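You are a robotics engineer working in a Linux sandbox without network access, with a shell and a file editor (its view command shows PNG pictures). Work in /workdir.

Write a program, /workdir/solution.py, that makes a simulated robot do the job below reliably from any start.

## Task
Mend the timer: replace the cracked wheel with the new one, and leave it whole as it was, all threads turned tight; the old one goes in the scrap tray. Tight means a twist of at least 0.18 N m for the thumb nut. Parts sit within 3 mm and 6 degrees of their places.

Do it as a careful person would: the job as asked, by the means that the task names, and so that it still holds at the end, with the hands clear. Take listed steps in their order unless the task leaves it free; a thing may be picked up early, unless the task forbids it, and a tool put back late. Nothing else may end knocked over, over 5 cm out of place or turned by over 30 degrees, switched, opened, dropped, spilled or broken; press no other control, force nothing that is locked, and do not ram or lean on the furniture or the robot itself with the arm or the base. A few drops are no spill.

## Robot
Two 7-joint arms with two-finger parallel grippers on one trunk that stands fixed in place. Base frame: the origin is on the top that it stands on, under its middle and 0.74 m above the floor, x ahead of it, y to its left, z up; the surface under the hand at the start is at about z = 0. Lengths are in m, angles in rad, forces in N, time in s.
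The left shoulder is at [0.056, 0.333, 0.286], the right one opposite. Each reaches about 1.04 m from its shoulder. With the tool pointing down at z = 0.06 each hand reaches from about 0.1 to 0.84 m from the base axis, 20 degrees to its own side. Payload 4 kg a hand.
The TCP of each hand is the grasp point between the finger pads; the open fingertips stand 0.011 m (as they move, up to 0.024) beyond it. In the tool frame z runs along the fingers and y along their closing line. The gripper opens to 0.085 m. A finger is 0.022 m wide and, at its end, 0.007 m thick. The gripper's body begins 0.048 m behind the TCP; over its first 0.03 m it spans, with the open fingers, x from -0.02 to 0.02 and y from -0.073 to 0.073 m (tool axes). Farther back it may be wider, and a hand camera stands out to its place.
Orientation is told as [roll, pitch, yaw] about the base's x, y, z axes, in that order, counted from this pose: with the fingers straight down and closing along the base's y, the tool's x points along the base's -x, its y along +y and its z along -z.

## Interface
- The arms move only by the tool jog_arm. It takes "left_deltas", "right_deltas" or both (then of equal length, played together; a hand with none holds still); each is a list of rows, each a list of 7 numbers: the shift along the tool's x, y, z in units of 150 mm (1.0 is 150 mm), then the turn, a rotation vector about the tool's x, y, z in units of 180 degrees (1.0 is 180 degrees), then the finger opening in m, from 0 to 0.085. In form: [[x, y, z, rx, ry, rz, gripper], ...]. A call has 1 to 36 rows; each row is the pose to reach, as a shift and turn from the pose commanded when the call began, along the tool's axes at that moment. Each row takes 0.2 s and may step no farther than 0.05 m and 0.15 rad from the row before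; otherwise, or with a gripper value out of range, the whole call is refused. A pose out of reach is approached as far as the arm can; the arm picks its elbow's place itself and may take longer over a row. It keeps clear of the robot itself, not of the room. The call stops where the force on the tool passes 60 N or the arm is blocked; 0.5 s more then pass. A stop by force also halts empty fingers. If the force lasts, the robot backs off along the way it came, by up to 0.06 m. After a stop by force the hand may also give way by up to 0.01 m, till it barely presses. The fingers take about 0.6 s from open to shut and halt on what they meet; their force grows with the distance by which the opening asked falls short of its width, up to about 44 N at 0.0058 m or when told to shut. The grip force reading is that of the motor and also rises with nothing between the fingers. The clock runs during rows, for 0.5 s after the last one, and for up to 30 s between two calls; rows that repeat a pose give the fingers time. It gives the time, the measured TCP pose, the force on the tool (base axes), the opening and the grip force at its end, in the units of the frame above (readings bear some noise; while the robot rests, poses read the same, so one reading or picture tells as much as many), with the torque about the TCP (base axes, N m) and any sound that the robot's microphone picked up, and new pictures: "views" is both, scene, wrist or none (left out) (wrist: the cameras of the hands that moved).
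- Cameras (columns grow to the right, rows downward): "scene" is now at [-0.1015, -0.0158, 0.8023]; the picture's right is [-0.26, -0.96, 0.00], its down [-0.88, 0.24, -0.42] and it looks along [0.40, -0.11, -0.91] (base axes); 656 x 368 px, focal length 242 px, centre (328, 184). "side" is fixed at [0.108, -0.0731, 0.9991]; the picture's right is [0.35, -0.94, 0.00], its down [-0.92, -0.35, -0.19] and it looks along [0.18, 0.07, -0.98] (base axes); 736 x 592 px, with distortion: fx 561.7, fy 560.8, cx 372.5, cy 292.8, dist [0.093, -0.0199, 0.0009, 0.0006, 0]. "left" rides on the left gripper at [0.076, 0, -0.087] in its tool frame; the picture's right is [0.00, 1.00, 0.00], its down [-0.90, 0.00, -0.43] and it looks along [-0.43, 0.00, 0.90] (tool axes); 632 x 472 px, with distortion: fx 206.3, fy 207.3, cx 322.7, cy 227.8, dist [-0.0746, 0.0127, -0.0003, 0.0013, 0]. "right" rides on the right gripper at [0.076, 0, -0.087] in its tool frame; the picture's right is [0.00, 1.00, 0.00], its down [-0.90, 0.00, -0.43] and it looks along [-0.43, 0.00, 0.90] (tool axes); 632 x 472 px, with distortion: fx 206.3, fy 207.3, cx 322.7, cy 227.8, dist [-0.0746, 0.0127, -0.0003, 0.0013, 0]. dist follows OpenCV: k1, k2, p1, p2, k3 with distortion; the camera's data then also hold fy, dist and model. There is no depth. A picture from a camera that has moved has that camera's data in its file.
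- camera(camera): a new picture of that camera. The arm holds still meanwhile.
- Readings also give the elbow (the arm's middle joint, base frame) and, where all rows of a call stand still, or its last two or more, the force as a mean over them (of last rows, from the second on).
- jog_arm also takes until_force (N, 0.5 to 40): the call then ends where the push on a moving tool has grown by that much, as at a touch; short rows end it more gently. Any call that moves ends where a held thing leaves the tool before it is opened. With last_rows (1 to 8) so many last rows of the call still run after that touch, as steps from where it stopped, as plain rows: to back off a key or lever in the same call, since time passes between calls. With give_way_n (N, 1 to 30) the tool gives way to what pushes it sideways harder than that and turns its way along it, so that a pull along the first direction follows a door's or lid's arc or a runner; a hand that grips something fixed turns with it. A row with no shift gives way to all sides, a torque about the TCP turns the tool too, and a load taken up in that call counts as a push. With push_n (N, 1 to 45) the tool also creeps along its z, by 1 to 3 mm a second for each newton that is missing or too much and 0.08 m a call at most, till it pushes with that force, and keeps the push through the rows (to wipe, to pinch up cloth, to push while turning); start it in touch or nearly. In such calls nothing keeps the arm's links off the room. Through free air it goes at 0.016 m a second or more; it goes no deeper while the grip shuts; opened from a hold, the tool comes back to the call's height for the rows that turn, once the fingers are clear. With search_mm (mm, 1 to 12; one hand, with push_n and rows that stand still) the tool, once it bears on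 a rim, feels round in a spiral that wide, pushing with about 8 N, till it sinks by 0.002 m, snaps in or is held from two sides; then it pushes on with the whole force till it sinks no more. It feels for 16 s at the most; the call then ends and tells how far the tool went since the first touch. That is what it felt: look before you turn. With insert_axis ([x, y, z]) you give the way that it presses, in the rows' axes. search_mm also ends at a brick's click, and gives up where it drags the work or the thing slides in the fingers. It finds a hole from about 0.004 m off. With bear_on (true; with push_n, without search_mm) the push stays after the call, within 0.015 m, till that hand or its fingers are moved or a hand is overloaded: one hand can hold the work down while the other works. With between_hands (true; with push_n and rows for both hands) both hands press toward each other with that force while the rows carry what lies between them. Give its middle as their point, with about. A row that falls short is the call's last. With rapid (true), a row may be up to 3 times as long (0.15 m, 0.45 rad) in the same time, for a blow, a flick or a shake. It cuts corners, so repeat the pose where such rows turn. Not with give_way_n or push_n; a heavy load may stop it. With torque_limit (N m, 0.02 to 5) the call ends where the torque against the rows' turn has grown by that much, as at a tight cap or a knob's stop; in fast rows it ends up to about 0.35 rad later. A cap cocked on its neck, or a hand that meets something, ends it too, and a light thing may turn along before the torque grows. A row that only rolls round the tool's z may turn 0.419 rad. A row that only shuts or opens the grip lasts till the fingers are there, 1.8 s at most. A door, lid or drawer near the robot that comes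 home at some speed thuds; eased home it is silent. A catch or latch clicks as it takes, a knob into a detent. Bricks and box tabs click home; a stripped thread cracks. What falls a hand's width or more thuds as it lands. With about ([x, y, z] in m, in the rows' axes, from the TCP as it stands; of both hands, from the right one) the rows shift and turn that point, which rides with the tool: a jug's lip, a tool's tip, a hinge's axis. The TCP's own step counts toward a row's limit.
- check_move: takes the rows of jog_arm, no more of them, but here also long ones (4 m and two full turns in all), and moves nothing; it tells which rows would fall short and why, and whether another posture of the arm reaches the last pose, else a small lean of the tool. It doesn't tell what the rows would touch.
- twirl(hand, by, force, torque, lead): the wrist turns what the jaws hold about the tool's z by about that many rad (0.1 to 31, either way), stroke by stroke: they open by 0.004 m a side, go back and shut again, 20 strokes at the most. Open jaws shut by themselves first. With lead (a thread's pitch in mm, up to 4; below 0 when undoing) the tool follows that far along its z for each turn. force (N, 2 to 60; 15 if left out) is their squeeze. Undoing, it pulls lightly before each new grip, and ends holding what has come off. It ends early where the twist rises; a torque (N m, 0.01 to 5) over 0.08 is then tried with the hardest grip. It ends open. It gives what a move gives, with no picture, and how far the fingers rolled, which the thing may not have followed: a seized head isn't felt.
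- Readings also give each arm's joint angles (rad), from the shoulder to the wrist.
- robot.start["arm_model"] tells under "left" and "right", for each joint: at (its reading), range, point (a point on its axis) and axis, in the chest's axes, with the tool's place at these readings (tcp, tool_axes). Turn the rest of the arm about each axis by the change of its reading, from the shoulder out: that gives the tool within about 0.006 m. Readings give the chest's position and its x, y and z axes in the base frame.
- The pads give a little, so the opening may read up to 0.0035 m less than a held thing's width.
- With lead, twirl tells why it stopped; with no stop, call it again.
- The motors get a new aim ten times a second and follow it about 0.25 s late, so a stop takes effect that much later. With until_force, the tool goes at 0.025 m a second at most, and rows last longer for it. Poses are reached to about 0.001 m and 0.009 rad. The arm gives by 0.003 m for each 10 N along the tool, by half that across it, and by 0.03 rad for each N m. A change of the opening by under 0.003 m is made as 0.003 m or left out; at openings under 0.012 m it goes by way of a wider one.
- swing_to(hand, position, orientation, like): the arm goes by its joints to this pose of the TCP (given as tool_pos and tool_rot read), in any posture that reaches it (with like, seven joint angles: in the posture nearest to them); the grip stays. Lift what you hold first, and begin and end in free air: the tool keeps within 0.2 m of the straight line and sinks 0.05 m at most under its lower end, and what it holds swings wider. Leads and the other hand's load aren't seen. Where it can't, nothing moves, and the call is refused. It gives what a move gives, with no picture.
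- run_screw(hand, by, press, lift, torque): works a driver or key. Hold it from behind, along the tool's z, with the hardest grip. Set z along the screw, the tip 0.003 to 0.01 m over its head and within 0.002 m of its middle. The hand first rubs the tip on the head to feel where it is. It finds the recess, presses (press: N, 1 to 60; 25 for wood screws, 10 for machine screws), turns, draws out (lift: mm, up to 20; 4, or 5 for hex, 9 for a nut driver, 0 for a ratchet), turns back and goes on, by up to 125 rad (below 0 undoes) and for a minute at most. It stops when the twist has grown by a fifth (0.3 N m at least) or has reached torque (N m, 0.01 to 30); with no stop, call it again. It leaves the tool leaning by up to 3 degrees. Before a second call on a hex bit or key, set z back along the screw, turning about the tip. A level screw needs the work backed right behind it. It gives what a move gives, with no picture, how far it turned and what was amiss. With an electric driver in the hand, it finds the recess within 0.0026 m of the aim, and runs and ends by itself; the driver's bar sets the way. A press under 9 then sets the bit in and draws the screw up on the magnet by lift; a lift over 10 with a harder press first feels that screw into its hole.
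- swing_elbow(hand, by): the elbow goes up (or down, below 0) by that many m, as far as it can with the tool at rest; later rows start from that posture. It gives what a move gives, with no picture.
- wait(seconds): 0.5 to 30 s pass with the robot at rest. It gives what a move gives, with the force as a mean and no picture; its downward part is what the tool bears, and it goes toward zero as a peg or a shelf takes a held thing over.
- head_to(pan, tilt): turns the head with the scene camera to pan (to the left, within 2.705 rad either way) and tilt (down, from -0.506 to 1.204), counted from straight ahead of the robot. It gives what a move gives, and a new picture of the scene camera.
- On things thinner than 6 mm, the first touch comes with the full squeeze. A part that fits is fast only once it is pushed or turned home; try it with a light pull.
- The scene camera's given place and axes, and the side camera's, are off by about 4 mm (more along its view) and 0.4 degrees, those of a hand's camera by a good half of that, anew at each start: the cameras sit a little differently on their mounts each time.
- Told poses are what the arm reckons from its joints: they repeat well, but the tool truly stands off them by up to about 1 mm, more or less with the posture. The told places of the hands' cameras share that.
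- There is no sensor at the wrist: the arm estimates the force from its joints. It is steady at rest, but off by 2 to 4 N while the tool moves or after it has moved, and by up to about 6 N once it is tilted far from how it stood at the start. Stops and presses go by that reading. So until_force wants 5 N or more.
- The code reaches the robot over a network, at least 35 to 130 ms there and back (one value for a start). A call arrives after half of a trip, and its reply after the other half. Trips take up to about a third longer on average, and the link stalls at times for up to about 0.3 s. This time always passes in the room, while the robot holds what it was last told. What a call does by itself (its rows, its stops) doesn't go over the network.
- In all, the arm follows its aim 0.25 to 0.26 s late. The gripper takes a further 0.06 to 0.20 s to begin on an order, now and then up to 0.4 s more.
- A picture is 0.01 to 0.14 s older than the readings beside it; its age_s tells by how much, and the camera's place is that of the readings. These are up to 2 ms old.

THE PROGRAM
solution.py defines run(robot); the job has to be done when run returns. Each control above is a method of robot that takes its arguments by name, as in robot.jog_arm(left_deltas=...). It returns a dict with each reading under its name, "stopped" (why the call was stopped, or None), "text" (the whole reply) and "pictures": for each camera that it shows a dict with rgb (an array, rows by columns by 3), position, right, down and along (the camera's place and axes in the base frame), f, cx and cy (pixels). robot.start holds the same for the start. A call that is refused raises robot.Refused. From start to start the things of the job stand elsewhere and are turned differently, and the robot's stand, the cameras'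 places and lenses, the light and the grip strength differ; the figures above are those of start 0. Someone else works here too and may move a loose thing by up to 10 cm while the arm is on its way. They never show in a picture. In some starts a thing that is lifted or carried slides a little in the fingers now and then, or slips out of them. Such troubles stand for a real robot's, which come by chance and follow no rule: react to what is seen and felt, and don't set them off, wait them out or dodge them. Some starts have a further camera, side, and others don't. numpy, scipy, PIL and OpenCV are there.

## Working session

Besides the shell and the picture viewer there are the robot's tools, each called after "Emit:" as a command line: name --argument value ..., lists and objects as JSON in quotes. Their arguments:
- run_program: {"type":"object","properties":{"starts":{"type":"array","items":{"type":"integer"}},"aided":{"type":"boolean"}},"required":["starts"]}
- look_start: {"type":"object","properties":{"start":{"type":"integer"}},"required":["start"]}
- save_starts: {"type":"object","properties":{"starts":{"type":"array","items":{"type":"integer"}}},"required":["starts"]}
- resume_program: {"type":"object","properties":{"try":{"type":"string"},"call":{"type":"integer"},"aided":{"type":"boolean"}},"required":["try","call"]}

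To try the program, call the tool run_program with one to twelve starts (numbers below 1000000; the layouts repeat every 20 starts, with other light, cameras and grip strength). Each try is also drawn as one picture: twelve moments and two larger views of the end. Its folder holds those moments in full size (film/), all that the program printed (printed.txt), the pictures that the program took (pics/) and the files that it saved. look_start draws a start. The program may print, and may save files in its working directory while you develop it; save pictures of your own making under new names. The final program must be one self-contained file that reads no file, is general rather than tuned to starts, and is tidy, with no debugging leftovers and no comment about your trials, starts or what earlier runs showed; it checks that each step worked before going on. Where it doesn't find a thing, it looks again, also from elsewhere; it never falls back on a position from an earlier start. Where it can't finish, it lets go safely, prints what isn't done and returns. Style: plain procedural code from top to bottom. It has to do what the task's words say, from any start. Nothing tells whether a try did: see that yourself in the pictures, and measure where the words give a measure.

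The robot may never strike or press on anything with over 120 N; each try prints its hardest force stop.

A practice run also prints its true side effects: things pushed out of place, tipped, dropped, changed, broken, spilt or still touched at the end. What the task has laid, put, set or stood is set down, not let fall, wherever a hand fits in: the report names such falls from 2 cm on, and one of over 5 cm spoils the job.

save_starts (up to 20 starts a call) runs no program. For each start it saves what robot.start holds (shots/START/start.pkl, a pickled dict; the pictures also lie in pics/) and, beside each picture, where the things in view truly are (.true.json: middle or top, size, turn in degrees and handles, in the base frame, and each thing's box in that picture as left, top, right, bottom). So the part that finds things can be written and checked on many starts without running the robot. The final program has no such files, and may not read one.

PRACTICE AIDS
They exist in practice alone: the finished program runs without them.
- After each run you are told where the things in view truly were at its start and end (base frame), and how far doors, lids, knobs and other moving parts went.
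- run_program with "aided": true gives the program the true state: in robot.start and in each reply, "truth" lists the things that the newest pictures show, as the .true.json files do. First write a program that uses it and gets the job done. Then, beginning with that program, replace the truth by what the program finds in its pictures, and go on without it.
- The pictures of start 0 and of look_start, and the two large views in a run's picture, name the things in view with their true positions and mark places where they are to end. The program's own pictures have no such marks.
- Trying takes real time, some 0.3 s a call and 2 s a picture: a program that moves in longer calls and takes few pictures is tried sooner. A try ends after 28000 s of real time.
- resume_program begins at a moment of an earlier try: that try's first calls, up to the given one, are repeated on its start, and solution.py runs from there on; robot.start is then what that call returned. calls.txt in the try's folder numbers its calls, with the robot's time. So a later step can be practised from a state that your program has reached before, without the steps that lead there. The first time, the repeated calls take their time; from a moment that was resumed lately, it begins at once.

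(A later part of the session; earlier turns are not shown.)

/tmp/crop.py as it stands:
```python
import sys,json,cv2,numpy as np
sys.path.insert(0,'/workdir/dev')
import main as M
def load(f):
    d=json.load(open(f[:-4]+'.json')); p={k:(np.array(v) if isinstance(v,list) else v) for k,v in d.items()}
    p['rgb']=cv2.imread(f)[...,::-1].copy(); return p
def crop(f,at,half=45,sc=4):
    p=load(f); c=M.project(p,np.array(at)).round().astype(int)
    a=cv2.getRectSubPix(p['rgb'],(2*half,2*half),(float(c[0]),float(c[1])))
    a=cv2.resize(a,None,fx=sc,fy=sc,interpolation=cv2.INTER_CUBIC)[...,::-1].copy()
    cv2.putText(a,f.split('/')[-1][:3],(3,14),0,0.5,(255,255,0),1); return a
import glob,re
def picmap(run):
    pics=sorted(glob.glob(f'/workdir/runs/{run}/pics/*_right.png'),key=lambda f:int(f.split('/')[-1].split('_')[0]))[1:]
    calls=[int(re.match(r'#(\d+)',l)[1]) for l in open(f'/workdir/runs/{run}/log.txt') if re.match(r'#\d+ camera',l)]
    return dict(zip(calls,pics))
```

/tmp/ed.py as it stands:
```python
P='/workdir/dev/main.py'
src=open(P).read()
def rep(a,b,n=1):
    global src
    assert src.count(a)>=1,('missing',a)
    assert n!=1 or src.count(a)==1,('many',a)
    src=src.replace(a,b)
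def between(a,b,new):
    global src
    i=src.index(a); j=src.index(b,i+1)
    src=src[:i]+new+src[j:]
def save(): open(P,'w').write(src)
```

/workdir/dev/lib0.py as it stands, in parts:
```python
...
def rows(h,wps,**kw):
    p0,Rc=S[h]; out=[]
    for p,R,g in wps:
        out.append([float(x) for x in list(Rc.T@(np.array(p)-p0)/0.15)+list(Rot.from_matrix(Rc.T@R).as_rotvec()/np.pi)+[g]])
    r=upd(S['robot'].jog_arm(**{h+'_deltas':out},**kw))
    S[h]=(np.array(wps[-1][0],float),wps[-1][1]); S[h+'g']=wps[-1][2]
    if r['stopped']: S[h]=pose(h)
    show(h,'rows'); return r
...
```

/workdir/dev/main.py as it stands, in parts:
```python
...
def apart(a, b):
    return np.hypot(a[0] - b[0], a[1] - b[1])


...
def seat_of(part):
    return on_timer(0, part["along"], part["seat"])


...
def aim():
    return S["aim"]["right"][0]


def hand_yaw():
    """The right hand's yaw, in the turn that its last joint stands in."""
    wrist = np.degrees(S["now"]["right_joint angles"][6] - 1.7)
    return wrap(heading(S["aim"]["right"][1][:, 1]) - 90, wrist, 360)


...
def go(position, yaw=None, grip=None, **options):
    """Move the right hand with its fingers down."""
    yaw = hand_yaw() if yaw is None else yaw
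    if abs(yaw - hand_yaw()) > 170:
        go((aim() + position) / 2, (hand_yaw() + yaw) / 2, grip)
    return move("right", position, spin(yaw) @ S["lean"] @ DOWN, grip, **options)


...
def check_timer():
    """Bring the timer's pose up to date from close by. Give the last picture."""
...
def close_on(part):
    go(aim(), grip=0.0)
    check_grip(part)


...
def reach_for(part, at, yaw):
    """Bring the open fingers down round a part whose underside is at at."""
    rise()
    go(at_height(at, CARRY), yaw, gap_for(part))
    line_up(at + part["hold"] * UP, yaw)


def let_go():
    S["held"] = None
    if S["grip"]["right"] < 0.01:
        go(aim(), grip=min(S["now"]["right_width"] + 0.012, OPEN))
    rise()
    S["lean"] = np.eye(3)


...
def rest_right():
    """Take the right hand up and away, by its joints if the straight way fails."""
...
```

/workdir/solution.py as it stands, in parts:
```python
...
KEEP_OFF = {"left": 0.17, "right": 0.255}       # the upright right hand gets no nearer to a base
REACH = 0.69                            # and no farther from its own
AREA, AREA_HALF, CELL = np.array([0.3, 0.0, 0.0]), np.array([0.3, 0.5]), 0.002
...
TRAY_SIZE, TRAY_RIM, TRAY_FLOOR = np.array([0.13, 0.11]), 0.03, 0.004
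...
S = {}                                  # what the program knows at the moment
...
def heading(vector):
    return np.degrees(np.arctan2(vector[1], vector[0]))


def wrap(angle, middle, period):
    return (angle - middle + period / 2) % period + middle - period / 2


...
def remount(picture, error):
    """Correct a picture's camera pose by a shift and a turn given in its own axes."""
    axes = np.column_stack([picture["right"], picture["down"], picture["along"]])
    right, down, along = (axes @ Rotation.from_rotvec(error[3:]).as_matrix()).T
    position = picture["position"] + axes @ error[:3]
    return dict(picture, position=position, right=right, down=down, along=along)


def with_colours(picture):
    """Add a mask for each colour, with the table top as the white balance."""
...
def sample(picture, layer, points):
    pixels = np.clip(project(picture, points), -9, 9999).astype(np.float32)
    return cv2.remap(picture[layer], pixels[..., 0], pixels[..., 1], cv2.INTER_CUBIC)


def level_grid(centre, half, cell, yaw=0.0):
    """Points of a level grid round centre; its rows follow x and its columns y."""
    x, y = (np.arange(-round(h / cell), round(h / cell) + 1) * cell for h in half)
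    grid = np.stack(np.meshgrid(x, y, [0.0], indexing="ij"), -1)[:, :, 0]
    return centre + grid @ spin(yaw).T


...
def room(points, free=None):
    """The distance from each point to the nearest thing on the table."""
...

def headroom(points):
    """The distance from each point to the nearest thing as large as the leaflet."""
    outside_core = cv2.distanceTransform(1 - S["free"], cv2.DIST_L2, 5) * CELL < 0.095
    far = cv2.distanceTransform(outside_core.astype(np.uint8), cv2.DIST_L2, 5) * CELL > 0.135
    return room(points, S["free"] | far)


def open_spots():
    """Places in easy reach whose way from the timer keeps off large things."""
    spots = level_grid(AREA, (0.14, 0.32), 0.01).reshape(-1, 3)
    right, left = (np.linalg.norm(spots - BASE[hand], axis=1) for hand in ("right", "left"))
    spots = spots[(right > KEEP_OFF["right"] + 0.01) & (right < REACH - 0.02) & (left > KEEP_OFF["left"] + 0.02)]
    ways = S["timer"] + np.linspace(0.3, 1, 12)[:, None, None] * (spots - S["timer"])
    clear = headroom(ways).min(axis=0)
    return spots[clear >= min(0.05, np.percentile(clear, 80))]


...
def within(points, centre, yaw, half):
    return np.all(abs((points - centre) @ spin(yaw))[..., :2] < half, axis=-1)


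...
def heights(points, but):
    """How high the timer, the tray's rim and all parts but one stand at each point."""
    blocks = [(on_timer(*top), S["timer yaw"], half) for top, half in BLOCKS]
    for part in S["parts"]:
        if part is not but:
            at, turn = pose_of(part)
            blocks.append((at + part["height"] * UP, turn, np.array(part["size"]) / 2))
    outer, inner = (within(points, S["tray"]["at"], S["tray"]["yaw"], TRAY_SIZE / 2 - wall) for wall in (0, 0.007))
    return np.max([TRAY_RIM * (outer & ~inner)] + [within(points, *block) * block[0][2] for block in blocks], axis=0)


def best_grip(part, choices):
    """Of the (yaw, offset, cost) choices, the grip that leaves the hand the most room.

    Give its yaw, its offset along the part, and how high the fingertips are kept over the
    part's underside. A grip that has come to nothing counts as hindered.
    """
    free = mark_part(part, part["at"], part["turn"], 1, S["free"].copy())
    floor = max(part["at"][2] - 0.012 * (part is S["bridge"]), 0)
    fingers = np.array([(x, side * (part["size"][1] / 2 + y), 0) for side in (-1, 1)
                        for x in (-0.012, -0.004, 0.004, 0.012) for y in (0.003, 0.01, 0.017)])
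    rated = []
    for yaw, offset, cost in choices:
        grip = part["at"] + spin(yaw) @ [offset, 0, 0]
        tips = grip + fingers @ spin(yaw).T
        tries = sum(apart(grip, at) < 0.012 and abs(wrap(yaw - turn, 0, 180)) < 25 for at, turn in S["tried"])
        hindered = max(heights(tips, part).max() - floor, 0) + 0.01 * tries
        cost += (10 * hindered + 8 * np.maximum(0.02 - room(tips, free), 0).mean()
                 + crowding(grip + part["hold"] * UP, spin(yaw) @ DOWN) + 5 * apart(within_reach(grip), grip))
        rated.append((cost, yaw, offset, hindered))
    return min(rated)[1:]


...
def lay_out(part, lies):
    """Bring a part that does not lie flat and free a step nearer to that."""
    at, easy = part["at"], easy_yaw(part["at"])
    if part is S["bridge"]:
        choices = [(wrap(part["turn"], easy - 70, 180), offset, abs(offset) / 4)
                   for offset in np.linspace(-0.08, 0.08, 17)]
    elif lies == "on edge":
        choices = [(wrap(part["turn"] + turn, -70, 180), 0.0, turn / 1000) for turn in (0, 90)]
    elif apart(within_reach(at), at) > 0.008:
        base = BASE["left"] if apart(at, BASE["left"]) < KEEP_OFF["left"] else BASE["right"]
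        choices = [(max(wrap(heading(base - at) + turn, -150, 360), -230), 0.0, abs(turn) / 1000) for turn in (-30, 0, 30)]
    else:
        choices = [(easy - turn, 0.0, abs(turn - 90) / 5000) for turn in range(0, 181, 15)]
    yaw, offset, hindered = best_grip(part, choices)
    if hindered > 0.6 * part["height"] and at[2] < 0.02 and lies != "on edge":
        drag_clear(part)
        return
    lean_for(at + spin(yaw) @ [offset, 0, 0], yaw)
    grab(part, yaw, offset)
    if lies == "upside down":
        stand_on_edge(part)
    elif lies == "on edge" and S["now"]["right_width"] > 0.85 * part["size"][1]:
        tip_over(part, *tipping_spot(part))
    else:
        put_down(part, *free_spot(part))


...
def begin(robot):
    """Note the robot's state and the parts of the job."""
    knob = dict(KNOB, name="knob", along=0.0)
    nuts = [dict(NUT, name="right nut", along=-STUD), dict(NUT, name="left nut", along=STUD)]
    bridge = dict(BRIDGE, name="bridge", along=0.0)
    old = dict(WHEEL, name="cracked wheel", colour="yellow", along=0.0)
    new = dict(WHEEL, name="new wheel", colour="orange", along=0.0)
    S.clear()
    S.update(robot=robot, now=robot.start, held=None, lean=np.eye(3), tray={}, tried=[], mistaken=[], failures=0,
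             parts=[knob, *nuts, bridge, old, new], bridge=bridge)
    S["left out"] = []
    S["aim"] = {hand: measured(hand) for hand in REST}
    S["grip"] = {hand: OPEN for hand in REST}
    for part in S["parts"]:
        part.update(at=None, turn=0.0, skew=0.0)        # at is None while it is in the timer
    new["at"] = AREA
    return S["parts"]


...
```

```bash
cd /workdir && cat > /tmp/e8.py <<'E'
exec(open('/tmp/ed.py').read())
between('def headroom(points):','def open_spots','''def headroom(points):
    """The distance from each point to the nearest thing as large as the leaflet."""
    taken = np.pad(1 - S["free"], ((0, 50), (0, 0)), "edge")
    outside_core = cv2.distanceTransform(taken, cv2.DIST_L2, 5) * CELL < 0.095
    far = cv2.distanceTransform(outside_core.astype(np.uint8), cv2.DIST_L2, 5) * CELL > 0.135
    return room(points, S["free"] | far[:len(S["free"])])


''')
rep('''    spots = spots[(right > KEEP_OFF["right"] + 0.01) & (right < REACH - 0.02) & (left > KEEP_OFF["left"] + 0.02)]
''','''    spots = spots[(right > KEEP_OFF["right"] + 0.01) & (right < REACH - 0.02)
                  & (left > KEEP_OFF["left"] + 0.02)]
''')
between('    outer, inner = (within(points','def best_grip','''    tray = S["tray"]["at"], S["tray"]["yaw"]
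    rim = within(points, *tray, TRAY_SIZE / 2) & ~within(points, *tray, TRAY_SIZE / 2 - 0.007)
    return np.max([rim * TRAY_RIM] + [within(points, *block) * block[0][2] for block in blocks], axis=0)


''')
rep('''        choices = [(max(wrap(heading(base - at) + turn, -150, 360), -230), 0.0, abs(turn) / 1000) for turn in (-30, 0, 30)]
''','''        choices = [(max(wrap(heading(base - at) + turn, -150, 360), -230), 0.0, abs(turn) / 1000)
                   for turn in (-30, 0, 30)]
''')
rep('''    S.update(robot=robot, now=robot.start, held=None, lean=np.eye(3), tray={}, tried=[], mistaken=[], failures=0,
             parts=[knob, *nuts, bridge, old, new], bridge=bridge)
''','''    S.update(robot=robot, now=robot.start, held=None, lean=np.eye(3), tray={}, bridge=bridge,
             parts=[knob, *nuts, bridge, old, new], failures=0, tried=[], mistaken=[])
''')
save()
E
python /tmp/e8.py; dev/build final; awk 'length>110{print FILENAME":"FNR": "length": "$0}' solution.py
cat > /tmp/h.py <<'E'
exec(open('/tmp/crop.py').read())
M.note=lambda *a:None
out=[]
for run in ('020_start19','020_start35','020_start4','020_start10','020_start8','020_start0'):
    m=picmap(run); T=open(f'runs/{run}/log.txt').read()
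    v=np.array(re.search(r'calibrated \d+ \[(.*)\]',T)[1].split(),float)/1000
    fs=[f for f in m.values() if json.load(open(f[:-4]+'.json'))['position'][2]>0.38]
    M.S.clear()
    for f in fs[:8]:
        picture=M.with_colours(M.remount(load(f),v[3:]))
        grid=M.level_grid(M.AREA,M.AREA_HALF,M.CELL)
        table=cv2.medianBlur((M.sample(picture,"table",grid)>0.5).astype(np.uint8),5)
        M.S["free"]=np.where(M.sample(picture,"view",grid)>0.99,table,M.S.get("free",table))
    h=M.headroom(grid)
    out.append(np.dstack([M.S['free']*200,(h>0.05)*200,(h>0)*200]).astype(np.uint8)[::-1,::-1])
cv2.imwrite('v/a.png',np.vstack([np.hstack(out[:3]),np.hstack(out[3:])]))
E
python /tmp/h.py
```

```text
1435 solution.py
```

View /workdir/v/a.png

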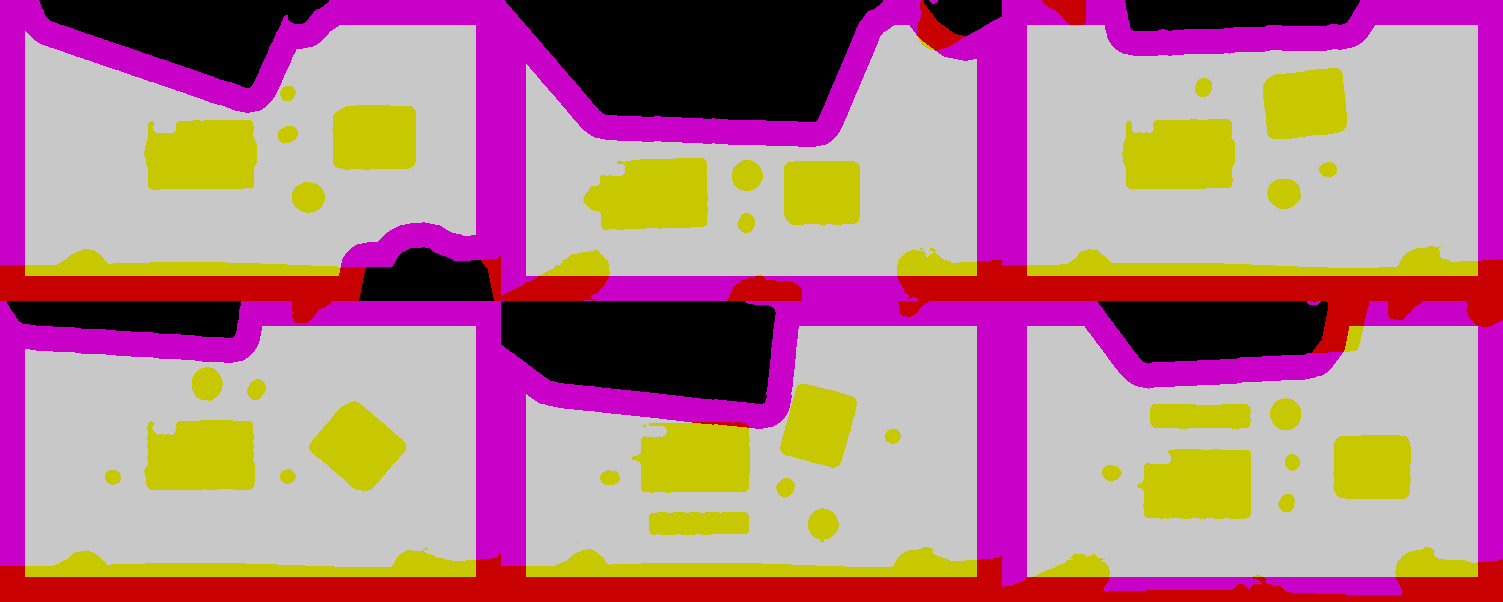

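Emit:
run_program --starts '[100,101,102,103,104,105,106,107,108,109]'

```text
start 100: the program ran to its end; ended at 948 s after 424 calls; force stops 0; side effects: none; picture: runs/021_start100/film.png
truly, at the start (base frame, m): timer bridge middle [0.24, 0.1, 0.05], turned -90.0 degrees; ratchet gear middle [0.24, 0.145, 0.037], turned -90.0 degrees; new wheel middle [0.372, -0.067, 0.007], turned 174.0 degrees; timer gear middle [0.24, 0.053, 0.037], turned -90.0 degrees; thumb nut middle [0.24, 0.18, 0.061], turned -90.0 degrees; thumb nut middle [0.24, 0.02, 0.061], turned -90.0 degrees; winding knob middle [0.24, 0.1, 0.066], turned -90.0 degrees; cracked wheel middle [0.24, 0.1, 0.037], turned -90.0 degrees; meter scrap top [0.27, -0.23, 0.004], turned -90.0 degrees; leaflet middle [0.586, 0.009, 0.133], turned -87.0 degrees; scrap tray middle [0.27, -0.23, 0.015], turned -90.0 degrees; repairs book middle [0.6, 0.62, 0.007], turned -10.0 degrees; token timer chassis middle [0.24, 0.1, 0.034], turned -90.0 degrees; porch mug middle [0.6, -0.45, 0.048], turned 50.0 degrees
truly, at the end (base frame, m): timer bridge middle [0.239, 0.101, 0.05], turned -90.0 degrees; ratchet gear middle [0.24, 0.145, 0.037], turned -90.0 degrees; new wheel middle [0.239, 0.1, 0.037], turned 90.0 degrees; timer gear middle [0.239, 0.053, 0.037], turned -90.0 degrees; thumb nut middle [0.24, 0.18, 0.061], turned 134.0 degrees; thumb nut middle [0.239, 0.02, 0.061], turned 143.0 degrees; winding knob middle [0.239, 0.1, 0.066], turned -91.0 degrees; cracked wheel middle [0.268, -0.23, 0.011], turned 0.0 degrees; meter scrap top [0.27, -0.23, 0.004], turned -90.0 degrees; leaflet middle [0.586, 0.009, 0.133], turned -87.0 degrees; scrap tray middle [0.27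, -0.23, 0.015], turned -90.0 degrees; repairs book middle [0.6, 0.62, 0.007], turned -10.0 degrees; token timer chassis middle [0.239, 0.1, 0.034], turned -90.0 degrees
The timer is mended.

start 101: the program ran to its end; ended at 968 s after 449 calls; force stops 0; side effects: none; picture: runs/021_start101/film.png
truly, at the start (base frame, m): timer bridge middle [0.29, 0.1, 0.05], turned -90.0 degrees; new wheel middle [0.274, -0.071, 0.007], turned 118.0 degrees; timer gear middle [0.29, 0.053, 0.037], turned -90.0 degrees; thumb nut middle [0.29, 0.18, 0.061], turned -90.0 degrees; thumb nut middle [0.29, 0.02, 0.061], turned -90.0 degrees; winding knob middle [0.29, 0.1, 0.066], turned -90.0 degrees; cracked wheel middle [0.29, 0.1, 0.037], turned -90.0 degrees; meter scrap top [0.32, -0.23, 0.004], turned -90.0 degrees; leaflet middle [0.521, 0.178, 0.133], turned -84.0 degrees; scrap tray middle [0.32, -0.23, 0.015], turned -90.0 degrees; token timer chassis middle [0.29, 0.1, 0.034], turned -90.0 degrees
truly, at the end (base frame, m): timer bridge middle [0.291, 0.099, 0.05], turned -90.0 degrees; new wheel middle [0.291, 0.099, 0.037], turned 91.0 degrees; timer gear middle [0.291, 0.052, 0.037], turned -90.0 degrees; thumb nut middle [0.291, 0.179, 0.061], turned -118.0 degrees; thumb nut middle [0.29, 0.019, 0.061], turned 132.0 degrees; winding knob middle [0.291, 0.099, 0.066], turned -90.0 degrees; cracked wheel middle [0.319, -0.23, 0.011], turned 1.0 degrees; meter scrap top [0.32, -0.23, 0.004], turned -90.0 degrees; scrap tray middle [0.32, -0.23, 0.015], turned -90.0 degrees; token timer chassis middle [0.291, 0.099, 0.034], turned -90.0 degrees; leaflet middle [0.521, 0.178, 0.133], turned -84.0 degrees; repairs book middle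 [0.65, 0.62, 0.007], turned -10.0 degrees
The timer is mended.

start 102: the program ran to its end; ended at 916 s after 406 calls; force stops 0; side effects: none; picture: runs/021_start102/film.png
truly, at the start (base frame, m): timer bridge middle [0.29, 0.1, 0.05], turned -90.0 degrees; new wheel middle [0.275, -0.1, 0.007], turned -89.0 degrees; timer gear middle [0.29, 0.053, 0.037], turned -90.0 degrees; thumb nut middle [0.29, 0.18, 0.061], turned -90.0 degrees; thumb nut middle [0.29, 0.02, 0.061], turned -90.0 degrees; winding knob middle [0.29, 0.1, 0.066], turned -90.0 degrees; cracked wheel middle [0.29, 0.1, 0.037], turned -90.0 degrees; meter scrap top [0.32, -0.23, 0.004], turned -90.0 degrees; leaflet middle [0.552, 0.04, 0.133], turned -102.0 degrees; token timer chassis middle [0.29, 0.1, 0.034], turned -90.0 degrees; scrap tray middle [0.32, -0.23, 0.015], turned -90.0 degrees
truly, at the end (base frame, m): timer bridge middle [0.288, 0.1, 0.05], turned -90.0 degrees; new wheel middle [0.288, 0.1, 0.037], turned -89.0 degrees; timer gear middle [0.289, 0.053, 0.037], turned -90.0 degrees; thumb nut middle [0.289, 0.18, 0.061], turned -140.0 degrees; thumb nut middle [0.288, 0.02, 0.061], turned 129.0 degrees; winding knob middle [0.288, 0.1, 0.066], turned -90.0 degrees; cracked wheel middle [0.32, -0.23, 0.011], turned 0.0 degrees; meter scrap top [0.32, -0.23, 0.004], turned -90.0 degrees; leaflet middle [0.552, 0.04, 0.133], turned -102.0 degrees; scrap tray middle [0.32, -0.23, 0.015], turned -90.0 degrees; token timer chassis middle [0.288, 0.1, 0.034], turned -90.0 degrees; repairs book middle [0.65, 0.62, 0.007], turned -10.0 degrees
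The timer is mended.

start 103: the program ran to its end; ended at 973 s after 454 calls; force stops 0; side effects: none; picture: runs/021_start103/film.png
truly, at the start (base frame, m): timer bridge middle [0.29, 0.1, 0.05], turned -90.0 degrees; new wheel middle [0.202, -0.06, 0.007], turned 115.0 degrees; timer gear middle [0.29, 0.053, 0.037], turned -90.0 degrees; thumb nut middle [0.29, 0.18, 0.061], turned -90.0 degrees; thumb nut middle [0.29, 0.02, 0.061], turned -90.0 degrees; winding knob middle [0.29, 0.1, 0.066], turned -90.0 degrees; cracked wheel middle [0.29, 0.1, 0.037], turned -90.0 degrees; meter scrap top [0.32, -0.23, 0.004], turned -90.0 degrees; leaflet middle [0.558, 0.199, 0.133], turned -80.0 degrees; scrap tray middle [0.32, -0.23, 0.015], turned -90.0 degrees; token timer chassis middle [0.29, 0.1, 0.034], turned -90.0 degrees; porch mug middle [0.65, -0.45, 0.048], turned 50.0 degrees
truly, at the end (base frame, m): timer bridge middle [0.291, 0.099, 0.05], turned -90.0 degrees; new wheel middle [0.29, 0.097, 0.037], turned -91.0 degrees; timer gear middle [0.29, 0.051, 0.037], turned -90.0 degrees; thumb nut middle [0.29, 0.178, 0.061], turned 146.0 degrees; thumb nut middle [0.29, 0.018, 0.061], turned 178.0 degrees; winding knob middle [0.29, 0.098, 0.066], turned -90.0 degrees; cracked wheel middle [0.321, -0.23, 0.011], turned 0.0 degrees; meter scrap top [0.32, -0.23, 0.004], turned -90.0 degrees; scrap tray middle [0.32, -0.23, 0.015], turned -90.0 degrees; token timer chassis middle [0.29, 0.098, 0.034], turned -90.0 degrees; repairs book middle [0.65, 0.62, 0.007], turned -10.0 degrees; leaflet middle [0.558, 0.199, 0.133], turned -80.0 degrees
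fit the new wheel: the fingers did not close on the new wheel
The timer is mended.

start 104: the program ran to its end; ended at 922 s after 426 calls; force stops 0; side effects: none; picture: runs/021_start104/film.png
truly, at the start (base frame, m): timer bridge middle [0.29, 0.15, 0.05], turned -90.0 degrees; ratchet gear middle [0.29, 0.195, 0.037], turned -90.0 degrees; new wheel middle [0.214, -0.055, 0.007], turned 167.0 degrees; timer gear middle [0.29, 0.103, 0.037], turned -90.0 degrees; thumb nut middle [0.29, 0.23, 0.061], turned -90.0 degrees; thumb nut middle [0.29, 0.07, 0.061], turned -90.0 degrees; winding knob middle [0.29, 0.15, 0.066], turned -90.0 degrees; cracked wheel middle [0.29, 0.15, 0.037], turned -90.0 degrees; meter scrap top [0.383, -0.088, 0.004], turned 96.0 degrees; scrap tray middle [0.383, -0.088, 0.015], turned 96.0 degrees; leaflet middle [0.64, 0.035, 0.133], turned -89.0 degrees; token timer chassis middle [0.29, 0.15, 0.034], turned -90.0 degrees; repairs book middle [0.65, 0.67, 0.007], turned -10.0 degrees; porch mug middle [0.65, -0.4, 0.048], turned 50.0 degrees
truly, at the end (base frame, m): timer bridge middle [0.29, 0.15, 0.05], turned -90.0 degrees; ratchet gear middle [0.291, 0.195, 0.037], turned -90.0 degrees; new wheel middle [0.29, 0.15, 0.037], turned 89.0 degrees; timer gear middle [0.29, 0.103, 0.037], turned -90.0 degrees; thumb nut middle [0.291, 0.23, 0.061], turned 125.0 degrees; thumb nut middle [0.29, 0.07, 0.061], turned 128.0 degrees; winding knob middle [0.29, 0.15, 0.066], turned -90.0 degrees; cracked wheel middle [0.383, -0.087, 0.011], turned 7.0 degrees; meter scrap top [0.383, -0.088, 0.004], turned 96.0 degrees; scrap tray middle [0.383, -0.088, 0.015], turned 96.0 degrees; leaflet middle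 [0.64, 0.035, 0.133], turned -89.0 degrees; repairs book middle [0.65, 0.67, 0.007], turned -10.0 degrees; porch mug middle [0.65, -0.4, 0.048], turned 50.0 degrees
The timer is mended.

start 105: the program ran to its end; ended at 894 s after 404 calls; force stops 0; side effects: none; picture: runs/021_start105/film.png
truly, at the start (base frame, m): timer bridge middle [0.24, 0.05, 0.05], turned -90.0 degrees; ratchet gear middle [0.24, 0.095, 0.037], turned -90.0 degrees; new wheel middle [0.111, -0.076, 0.007], turned 106.0 degrees; timer gear middle [0.24, 0.003, 0.037], turned -90.0 degrees; thumb nut middle [0.24, 0.13, 0.061], turned -90.0 degrees; thumb nut middle [0.24, -0.03, 0.061], turned -90.0 degrees; winding knob middle [0.24, 0.05, 0.066], turned -90.0 degrees; cracked wheel middle [0.24, 0.05, 0.037], turned -90.0 degrees; meter scrap top [0.324, -0.177, 0.004], turned -155.0 degrees; leaflet middle [0.558, 0.026, 0.133], turned -83.0 degrees; scrap tray middle [0.324, -0.177, 0.015], turned -155.0 degrees; token timer chassis middle [0.24, 0.05, 0.034], turned -90.0 degrees; porch mug middle [0.6, -0.5, 0.048], turned 50.0 degrees
truly, at the end (base frame, m): timer bridge middle [0.242, 0.048, 0.05], turned -90.0 degrees; ratchet gear middle [0.241, 0.093, 0.037], turned -90.0 degrees; new wheel middle [0.241, 0.048, 0.037], turned 90.0 degrees; timer gear middle [0.241, 0.001, 0.037], turned -90.0 degrees; thumb nut middle [0.241, 0.128, 0.061], turned 134.0 degrees; thumb nut middle [0.241, -0.032, 0.061], turned 128.0 degrees; winding knob middle [0.241, 0.048, 0.066], turned -89.0 degrees; cracked wheel middle [0.324, -0.178, 0.011], turned -65.0 degrees; meter scrap top [0.324, -0.177, 0.004], turned -155.0 degrees; leaflet middle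 [0.558, 0.026, 0.133], turned -83.0 degrees; scrap tray middle [0.324, -0.177, 0.015], turned -155.0 degrees; repairs book middle [0.6, 0.57, 0.007], turned -10.0 degrees; token timer chassis middle [0.241, 0.048, 0.034], turned -90.0 degrees
The timer is mended.

start 106: the program ran to its end; ended at 1036 s after 410 calls; force stops 0; side effects: none; picture: runs/021_start106/film.png
truly, at the start (base frame, m): timer bridge middle [0.24, 0.1, 0.05], turned -90.0 degrees; ratchet gear middle [0.24, 0.145, 0.037], turned -90.0 degrees; new wheel middle [0.121, 0.054, 0.007], turned 138.0 degrees; timer gear middle [0.24, 0.053, 0.037], turned -90.0 degrees; thumb nut middle [0.24, 0.18, 0.061], turned -90.0 degrees; thumb nut middle [0.24, 0.02, 0.061], turned -90.0 degrees; winding knob middle [0.24, 0.1, 0.066], turned -90.0 degrees; cracked wheel middle [0.24, 0.1, 0.037], turned -90.0 degrees; meter scrap top [0.185, -0.172, 0.004], turned -8.0 degrees; leaflet middle [0.472, 0.018, 0.133], turned -84.0 degrees; token timer chassis middle [0.24, 0.1, 0.034], turned -90.0 degrees; repairs book middle [0.6, 0.62, 0.007], turned -10.0 degrees; scrap tray middle [0.185, -0.172, 0.015], turned -8.0 degrees
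truly, at the end (base frame, m): timer bridge middle [0.242, 0.099, 0.05], turned -90.0 degrees; ratchet gear middle [0.241, 0.144, 0.037], turned -90.0 degrees; new wheel middle [0.242, 0.1, 0.037], turned 89.0 degrees; timer gear middle [0.241, 0.053, 0.037], turned -90.0 degrees; thumb nut middle [0.241, 0.179, 0.061], turned -166.0 degrees; thumb nut middle [0.241, 0.019, 0.061], turned 155.0 degrees; winding knob middle [0.241, 0.099, 0.066], turned -91.0 degrees; cracked wheel middle [0.185, -0.175, 0.011], turned -100.0 degrees; meter scrap top [0.185, -0.172, 0.004], turned -8.0 degrees; leaflet middle [0.472, 0.018, 0.133], turned -84.0 degrees; scrap tray middle [0.185, -0.172, 0.015], turned -8.0 degrees; repairs book middle [0.6, 0.62, 0.007], turned -10.0 degrees; token timer chassis middle [0.241, 0.099, 0.034], turned -90.0 degrees
The timer is mended.

start 107: the program ran to its end; ended at 959 s after 413 calls; force stops 0; side effects: none; picture: runs/021_start107/film.png
truly, at the start (base frame, m): timer bridge middle [0.29, 0.1, 0.05], turned -90.0 degrees; ratchet gear middle [0.29, 0.145, 0.037], turned -90.0 degrees; new wheel middle [0.409, 0.114, 0.007], turned -4.0 degrees; timer gear middle [0.29, 0.053, 0.037], turned -90.0 degrees; thumb nut middle [0.29, 0.18, 0.061], turned -90.0 degrees; thumb nut middle [0.29, 0.02, 0.061], turned -90.0 degrees; winding knob middle [0.29, 0.1, 0.066], turned -90.0 degrees; cracked wheel middle [0.29, 0.1, 0.037], turned -90.0 degrees; meter scrap top [0.214, -0.12, 0.004], turned 162.0 degrees; leaflet middle [0.623, 0.073, 0.133], turned -87.0 degrees; token timer chassis middle [0.29, 0.1, 0.034], turned -90.0 degrees; scrap tray middle [0.214, -0.12, 0.015], turned 162.0 degrees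; repairs book middle [0.65, 0.62, 0.007], turned -10.0 degrees
truly, at the end (base frame, m): timer bridge middle [0.289, 0.1, 0.05], turned -90.0 degrees; ratchet gear middle [0.29, 0.145, 0.037], turned -90.0 degrees; new wheel middle [0.289, 0.1, 0.037], turned -90.0 degrees; timer gear middle [0.289, 0.053, 0.037], turned -90.0 degrees; thumb nut middle [0.29, 0.18, 0.061], turned 142.0 degrees; thumb nut middle [0.289, 0.02, 0.061], turned 133.0 degrees; winding knob middle [0.289, 0.1, 0.066], turned -90.0 degrees; cracked wheel middle [0.214, -0.12, 0.011], turned -108.0 degrees; meter scrap top [0.214, -0.12, 0.004], turned 162.0 degrees; scrap tray middle [0.214, -0.12, 0.015], turned 162.0 degrees; leaflet middle [0.623, 0.073, 0.133], turned -87.0 degrees; token timer chassis middle [0.289, 0.1, 0.034], turned -90.0 degrees; repairs book middle [0.65, 0.62, 0.007], turned -10.0 degrees
The timer is mended.

start 108: the program ran to its end; ended at 926 s after 435 calls; force stops 0; side effects: none; picture: runs/021_start108/film.png
truly, at the start (base frame, m): timer bridge middle [0.29, 0.1, 0.05], turned -90.0 degrees; ratchet gear middle [0.29, 0.145, 0.037], turned -90.0 degrees; new wheel middle [0.158, -0.143, 0.007], turned 127.0 degrees; timer gear middle [0.29, 0.053, 0.037], turned -90.0 degrees; thumb nut middle [0.29, 0.18, 0.061], turned -90.0 degrees; thumb nut middle [0.29, 0.02, 0.061], turned -90.0 degrees; winding knob middle [0.29, 0.1, 0.066], turned -90.0 degrees; cracked wheel middle [0.29, 0.1, 0.037], turned -90.0 degrees; meter scrap top [0.349, -0.134, 0.004], turned 164.0 degrees; leaflet middle [0.514, 0.17, 0.133], turned -96.0 degrees; scrap tray middle [0.349, -0.134, 0.015], turned 164.0 degrees; token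 timer chassis middle [0.29, 0.1, 0.034], turned -90.0 degrees
truly, at the end (base frame, m): timer bridge middle [0.289, 0.099, 0.05], turned -90.0 degrees; ratchet gear middle [0.29, 0.144, 0.037], turned -90.0 degrees; new wheel middle [0.289, 0.099, 0.037], turned -91.0 degrees; timer gear middle [0.289, 0.052, 0.037], turned -90.0 degrees; thumb nut middle [0.29, 0.179, 0.061], turned 147.0 degrees; thumb nut middle [0.289, 0.019, 0.061], turned 165.0 degrees; winding knob middle [0.289, 0.099, 0.066], turned -90.0 degrees; cracked wheel middle [0.348, -0.133, 0.011], turned -105.0 degrees; meter scrap top [0.349, -0.134, 0.004], turned 164.0 degrees; scrap tray middle [0.349, -0.134, 0.015], turned 164.0 degrees; leaflet middle [0.514, 0.17, 0.133], turned -96.0 degrees; token timer chassis middle [0.289, 0.099, 0.034], turned -90.0 degrees; repairs book middle [0.65, 0.62, 0.007], turned -10.0 degrees
The timer is mended.

start 109: the program ran to its end; ended at 956 s after 432 calls; force stops 0; side effects: none; picture: runs/021_start109/film.png
truly, at the start (base frame, m): timer bridge middle [0.29, 0.15, 0.05], turned -90.0 degrees; ratchet gear middle [0.29, 0.195, 0.037], turned -90.0 degrees; new wheel middle [0.197, -0.118, 0.007], turned -20.0 degrees; timer gear middle [0.29, 0.103, 0.037], turned -90.0 degrees; thumb nut middle [0.29, 0.23, 0.061], turned -90.0 degrees; thumb nut middle [0.29, 0.07, 0.061], turned -90.0 degrees; winding knob middle [0.29, 0.15, 0.066], turned -90.0 degrees; cracked wheel middle [0.29, 0.15, 0.037], turned -90.0 degrees; meter scrap top [0.32, -0.18, 0.004], turned -90.0 degrees; scrap tray middle [0.32, -0.18, 0.015], turned -90.0 degrees; leaflet middle [0.534, 0.153, 0.133], turned -97.0 degrees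; token timer chassis middle [0.29, 0.15, 0.034], turned -90.0 degrees; repairs book middle [0.65, 0.67, 0.007], turned -10.0 degrees
truly, at the end (base frame, m): timer bridge middle [0.29, 0.149, 0.05], turned -89.0 degrees; ratchet gear middle [0.29, 0.194, 0.037], turned -89.0 degrees; new wheel middle [0.29, 0.148, 0.037], turned -89.0 degrees; timer gear middle [0.291, 0.102, 0.037], turned -89.0 degrees; thumb nut middle [0.289, 0.229, 0.061], turned 170.0 degrees; thumb nut middle [0.291, 0.069, 0.061], turned 150.0 degrees; winding knob middle [0.29, 0.149, 0.066], turned -89.0 degrees; cracked wheel middle [0.318, -0.181, 0.011], turned 0.0 degrees; meter scrap top [0.32, -0.18, 0.004], turned -90.0 degrees; scrap tray middle [0.32, -0.18, 0.015], turned -90.0 degrees; leaflet middle [0.534, 0.153, 0.133], turned -97.0 degrees; repairs book middle [0.65, 0.67, 0.007], turned -10.0 degrees; porch mug middle [0.65, -0.4, 0.048], turned 50.0 degrees
fit the bridge: the bridge slipped out of the fingers
The timer is mended.
```

```bash
cd /workdir; cp solution.py dev/final_v1.py; ls runs/021_start100; grep -n "twirl" runs/021_start100/calls.txt | cut -c1-300; echo; grep -h "twir" -A0 runs/020_start*/log.txt | sed 's/.*Mz/Mz/; s/ q\[[^]]*\]//' | cut -c1-330 | sort | uniq -c | sort -rn | head -8; echo; grep -h "twir" runs/02[0]_start*/log.txt runs/019*/log.txt | grep -c "torque asked"; grep -h "twir" runs/020_start*/log.txt runs/019*/log.txt | grep -vc "torque asked"; grep -hi "crack\|thud" runs/020*/log.txt | grep -i heard | sed 's/.*>>//' | sort | uniq -c
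```

```text
calls.txt
film
film.png
pics
printed.txt
solution.py
300:300 659.9 s twirl
303:303 683.3 s twirl
366:366 864.9 s twirl

     17 --
      1 Mz 0.31 w 0.0388 hand by force torque lead STOP the twist at the wrist rose to the torque asked for >>fingers rolled: 4.398  >>strokes: 4
      1 Mz 0.24 w 0.0388 hand by force torque lead STOP the twist at the wrist rose to the torque asked for >>fingers rolled: 8.674  >>strokes: 5
      1 Mz 0.19 w 0.0385 hand by force torque lead STOP the twist at the wrist rose to the torque asked for >>fingers rolled: 8.412  >>strokes: 5
      1 Mz 0.12 w 0.0388 hand by force torque lead STOP the twist at the wrist rose to the torque asked for >>fingers rolled: 8.762  >>strokes: 5
      1 Mz 0.1 w 0.0377 hand by force torque lead >>fingers rolled: 9.006  >>strokes: 4
      1 Mz 0.09 w 0.0388 hand by force torque lead STOP the twist at the wrist rose to the torque asked for >>fingers rolled: 0.209  >>strokes: 2
      1 Mz 0.09 w 0.0384 hand by force torque lead >>fingers rolled: 9.006  >>strokes: 4

32
4
      8 heard: thud
```

View /workdir/runs/021_start109/film.png

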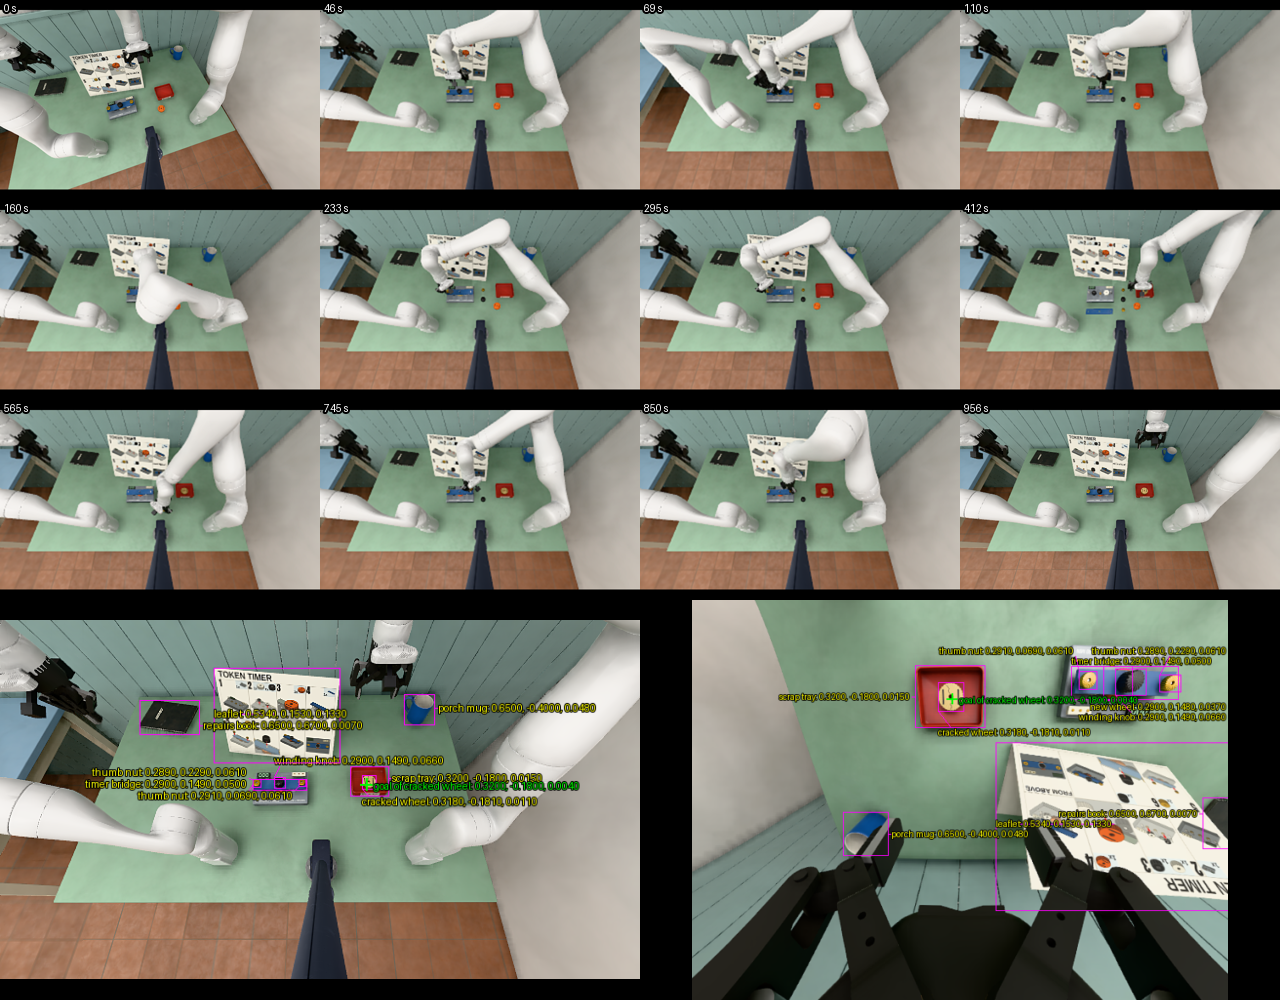

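```bash
cd /workdir && cat > dev/t_tight.py <<'E'
_job = _run
def _run(robot):
    _job(robot)
    for nut in S["parts"][1:3]:
        check_timer()
        reach_for(nut, seat_of(nut), -60)
        close_on(nut)
        def state():
            t = min((t for t in S["now"]["truth"] if t["name"] == "thumb nut"), key=lambda t: apart(t["centre"], seat_of(nut)))
            return S["now"]["right_moment"][2], t["yaw"]
        go(aim(), rest=2)
        m0, y0 = state(); rows = []
        for k in range(1, 40):
            go(aim(), hand_yaw() - 0.7, rest=1)
            m, y = state(); rows.append((round(m - m0, 2), round(wrap(y - y0, 0, 360))))
            if abs(rows[-1][1]) >= 4 or abs(m - m0) > 0.7: break
        print(nut["name"], " ".join(f"{m}/{y}" for m, y in rows))
        let_go()
    rest_right()
E
dev/build dev/t_tight.py
```

```text
1509 solution.py
```

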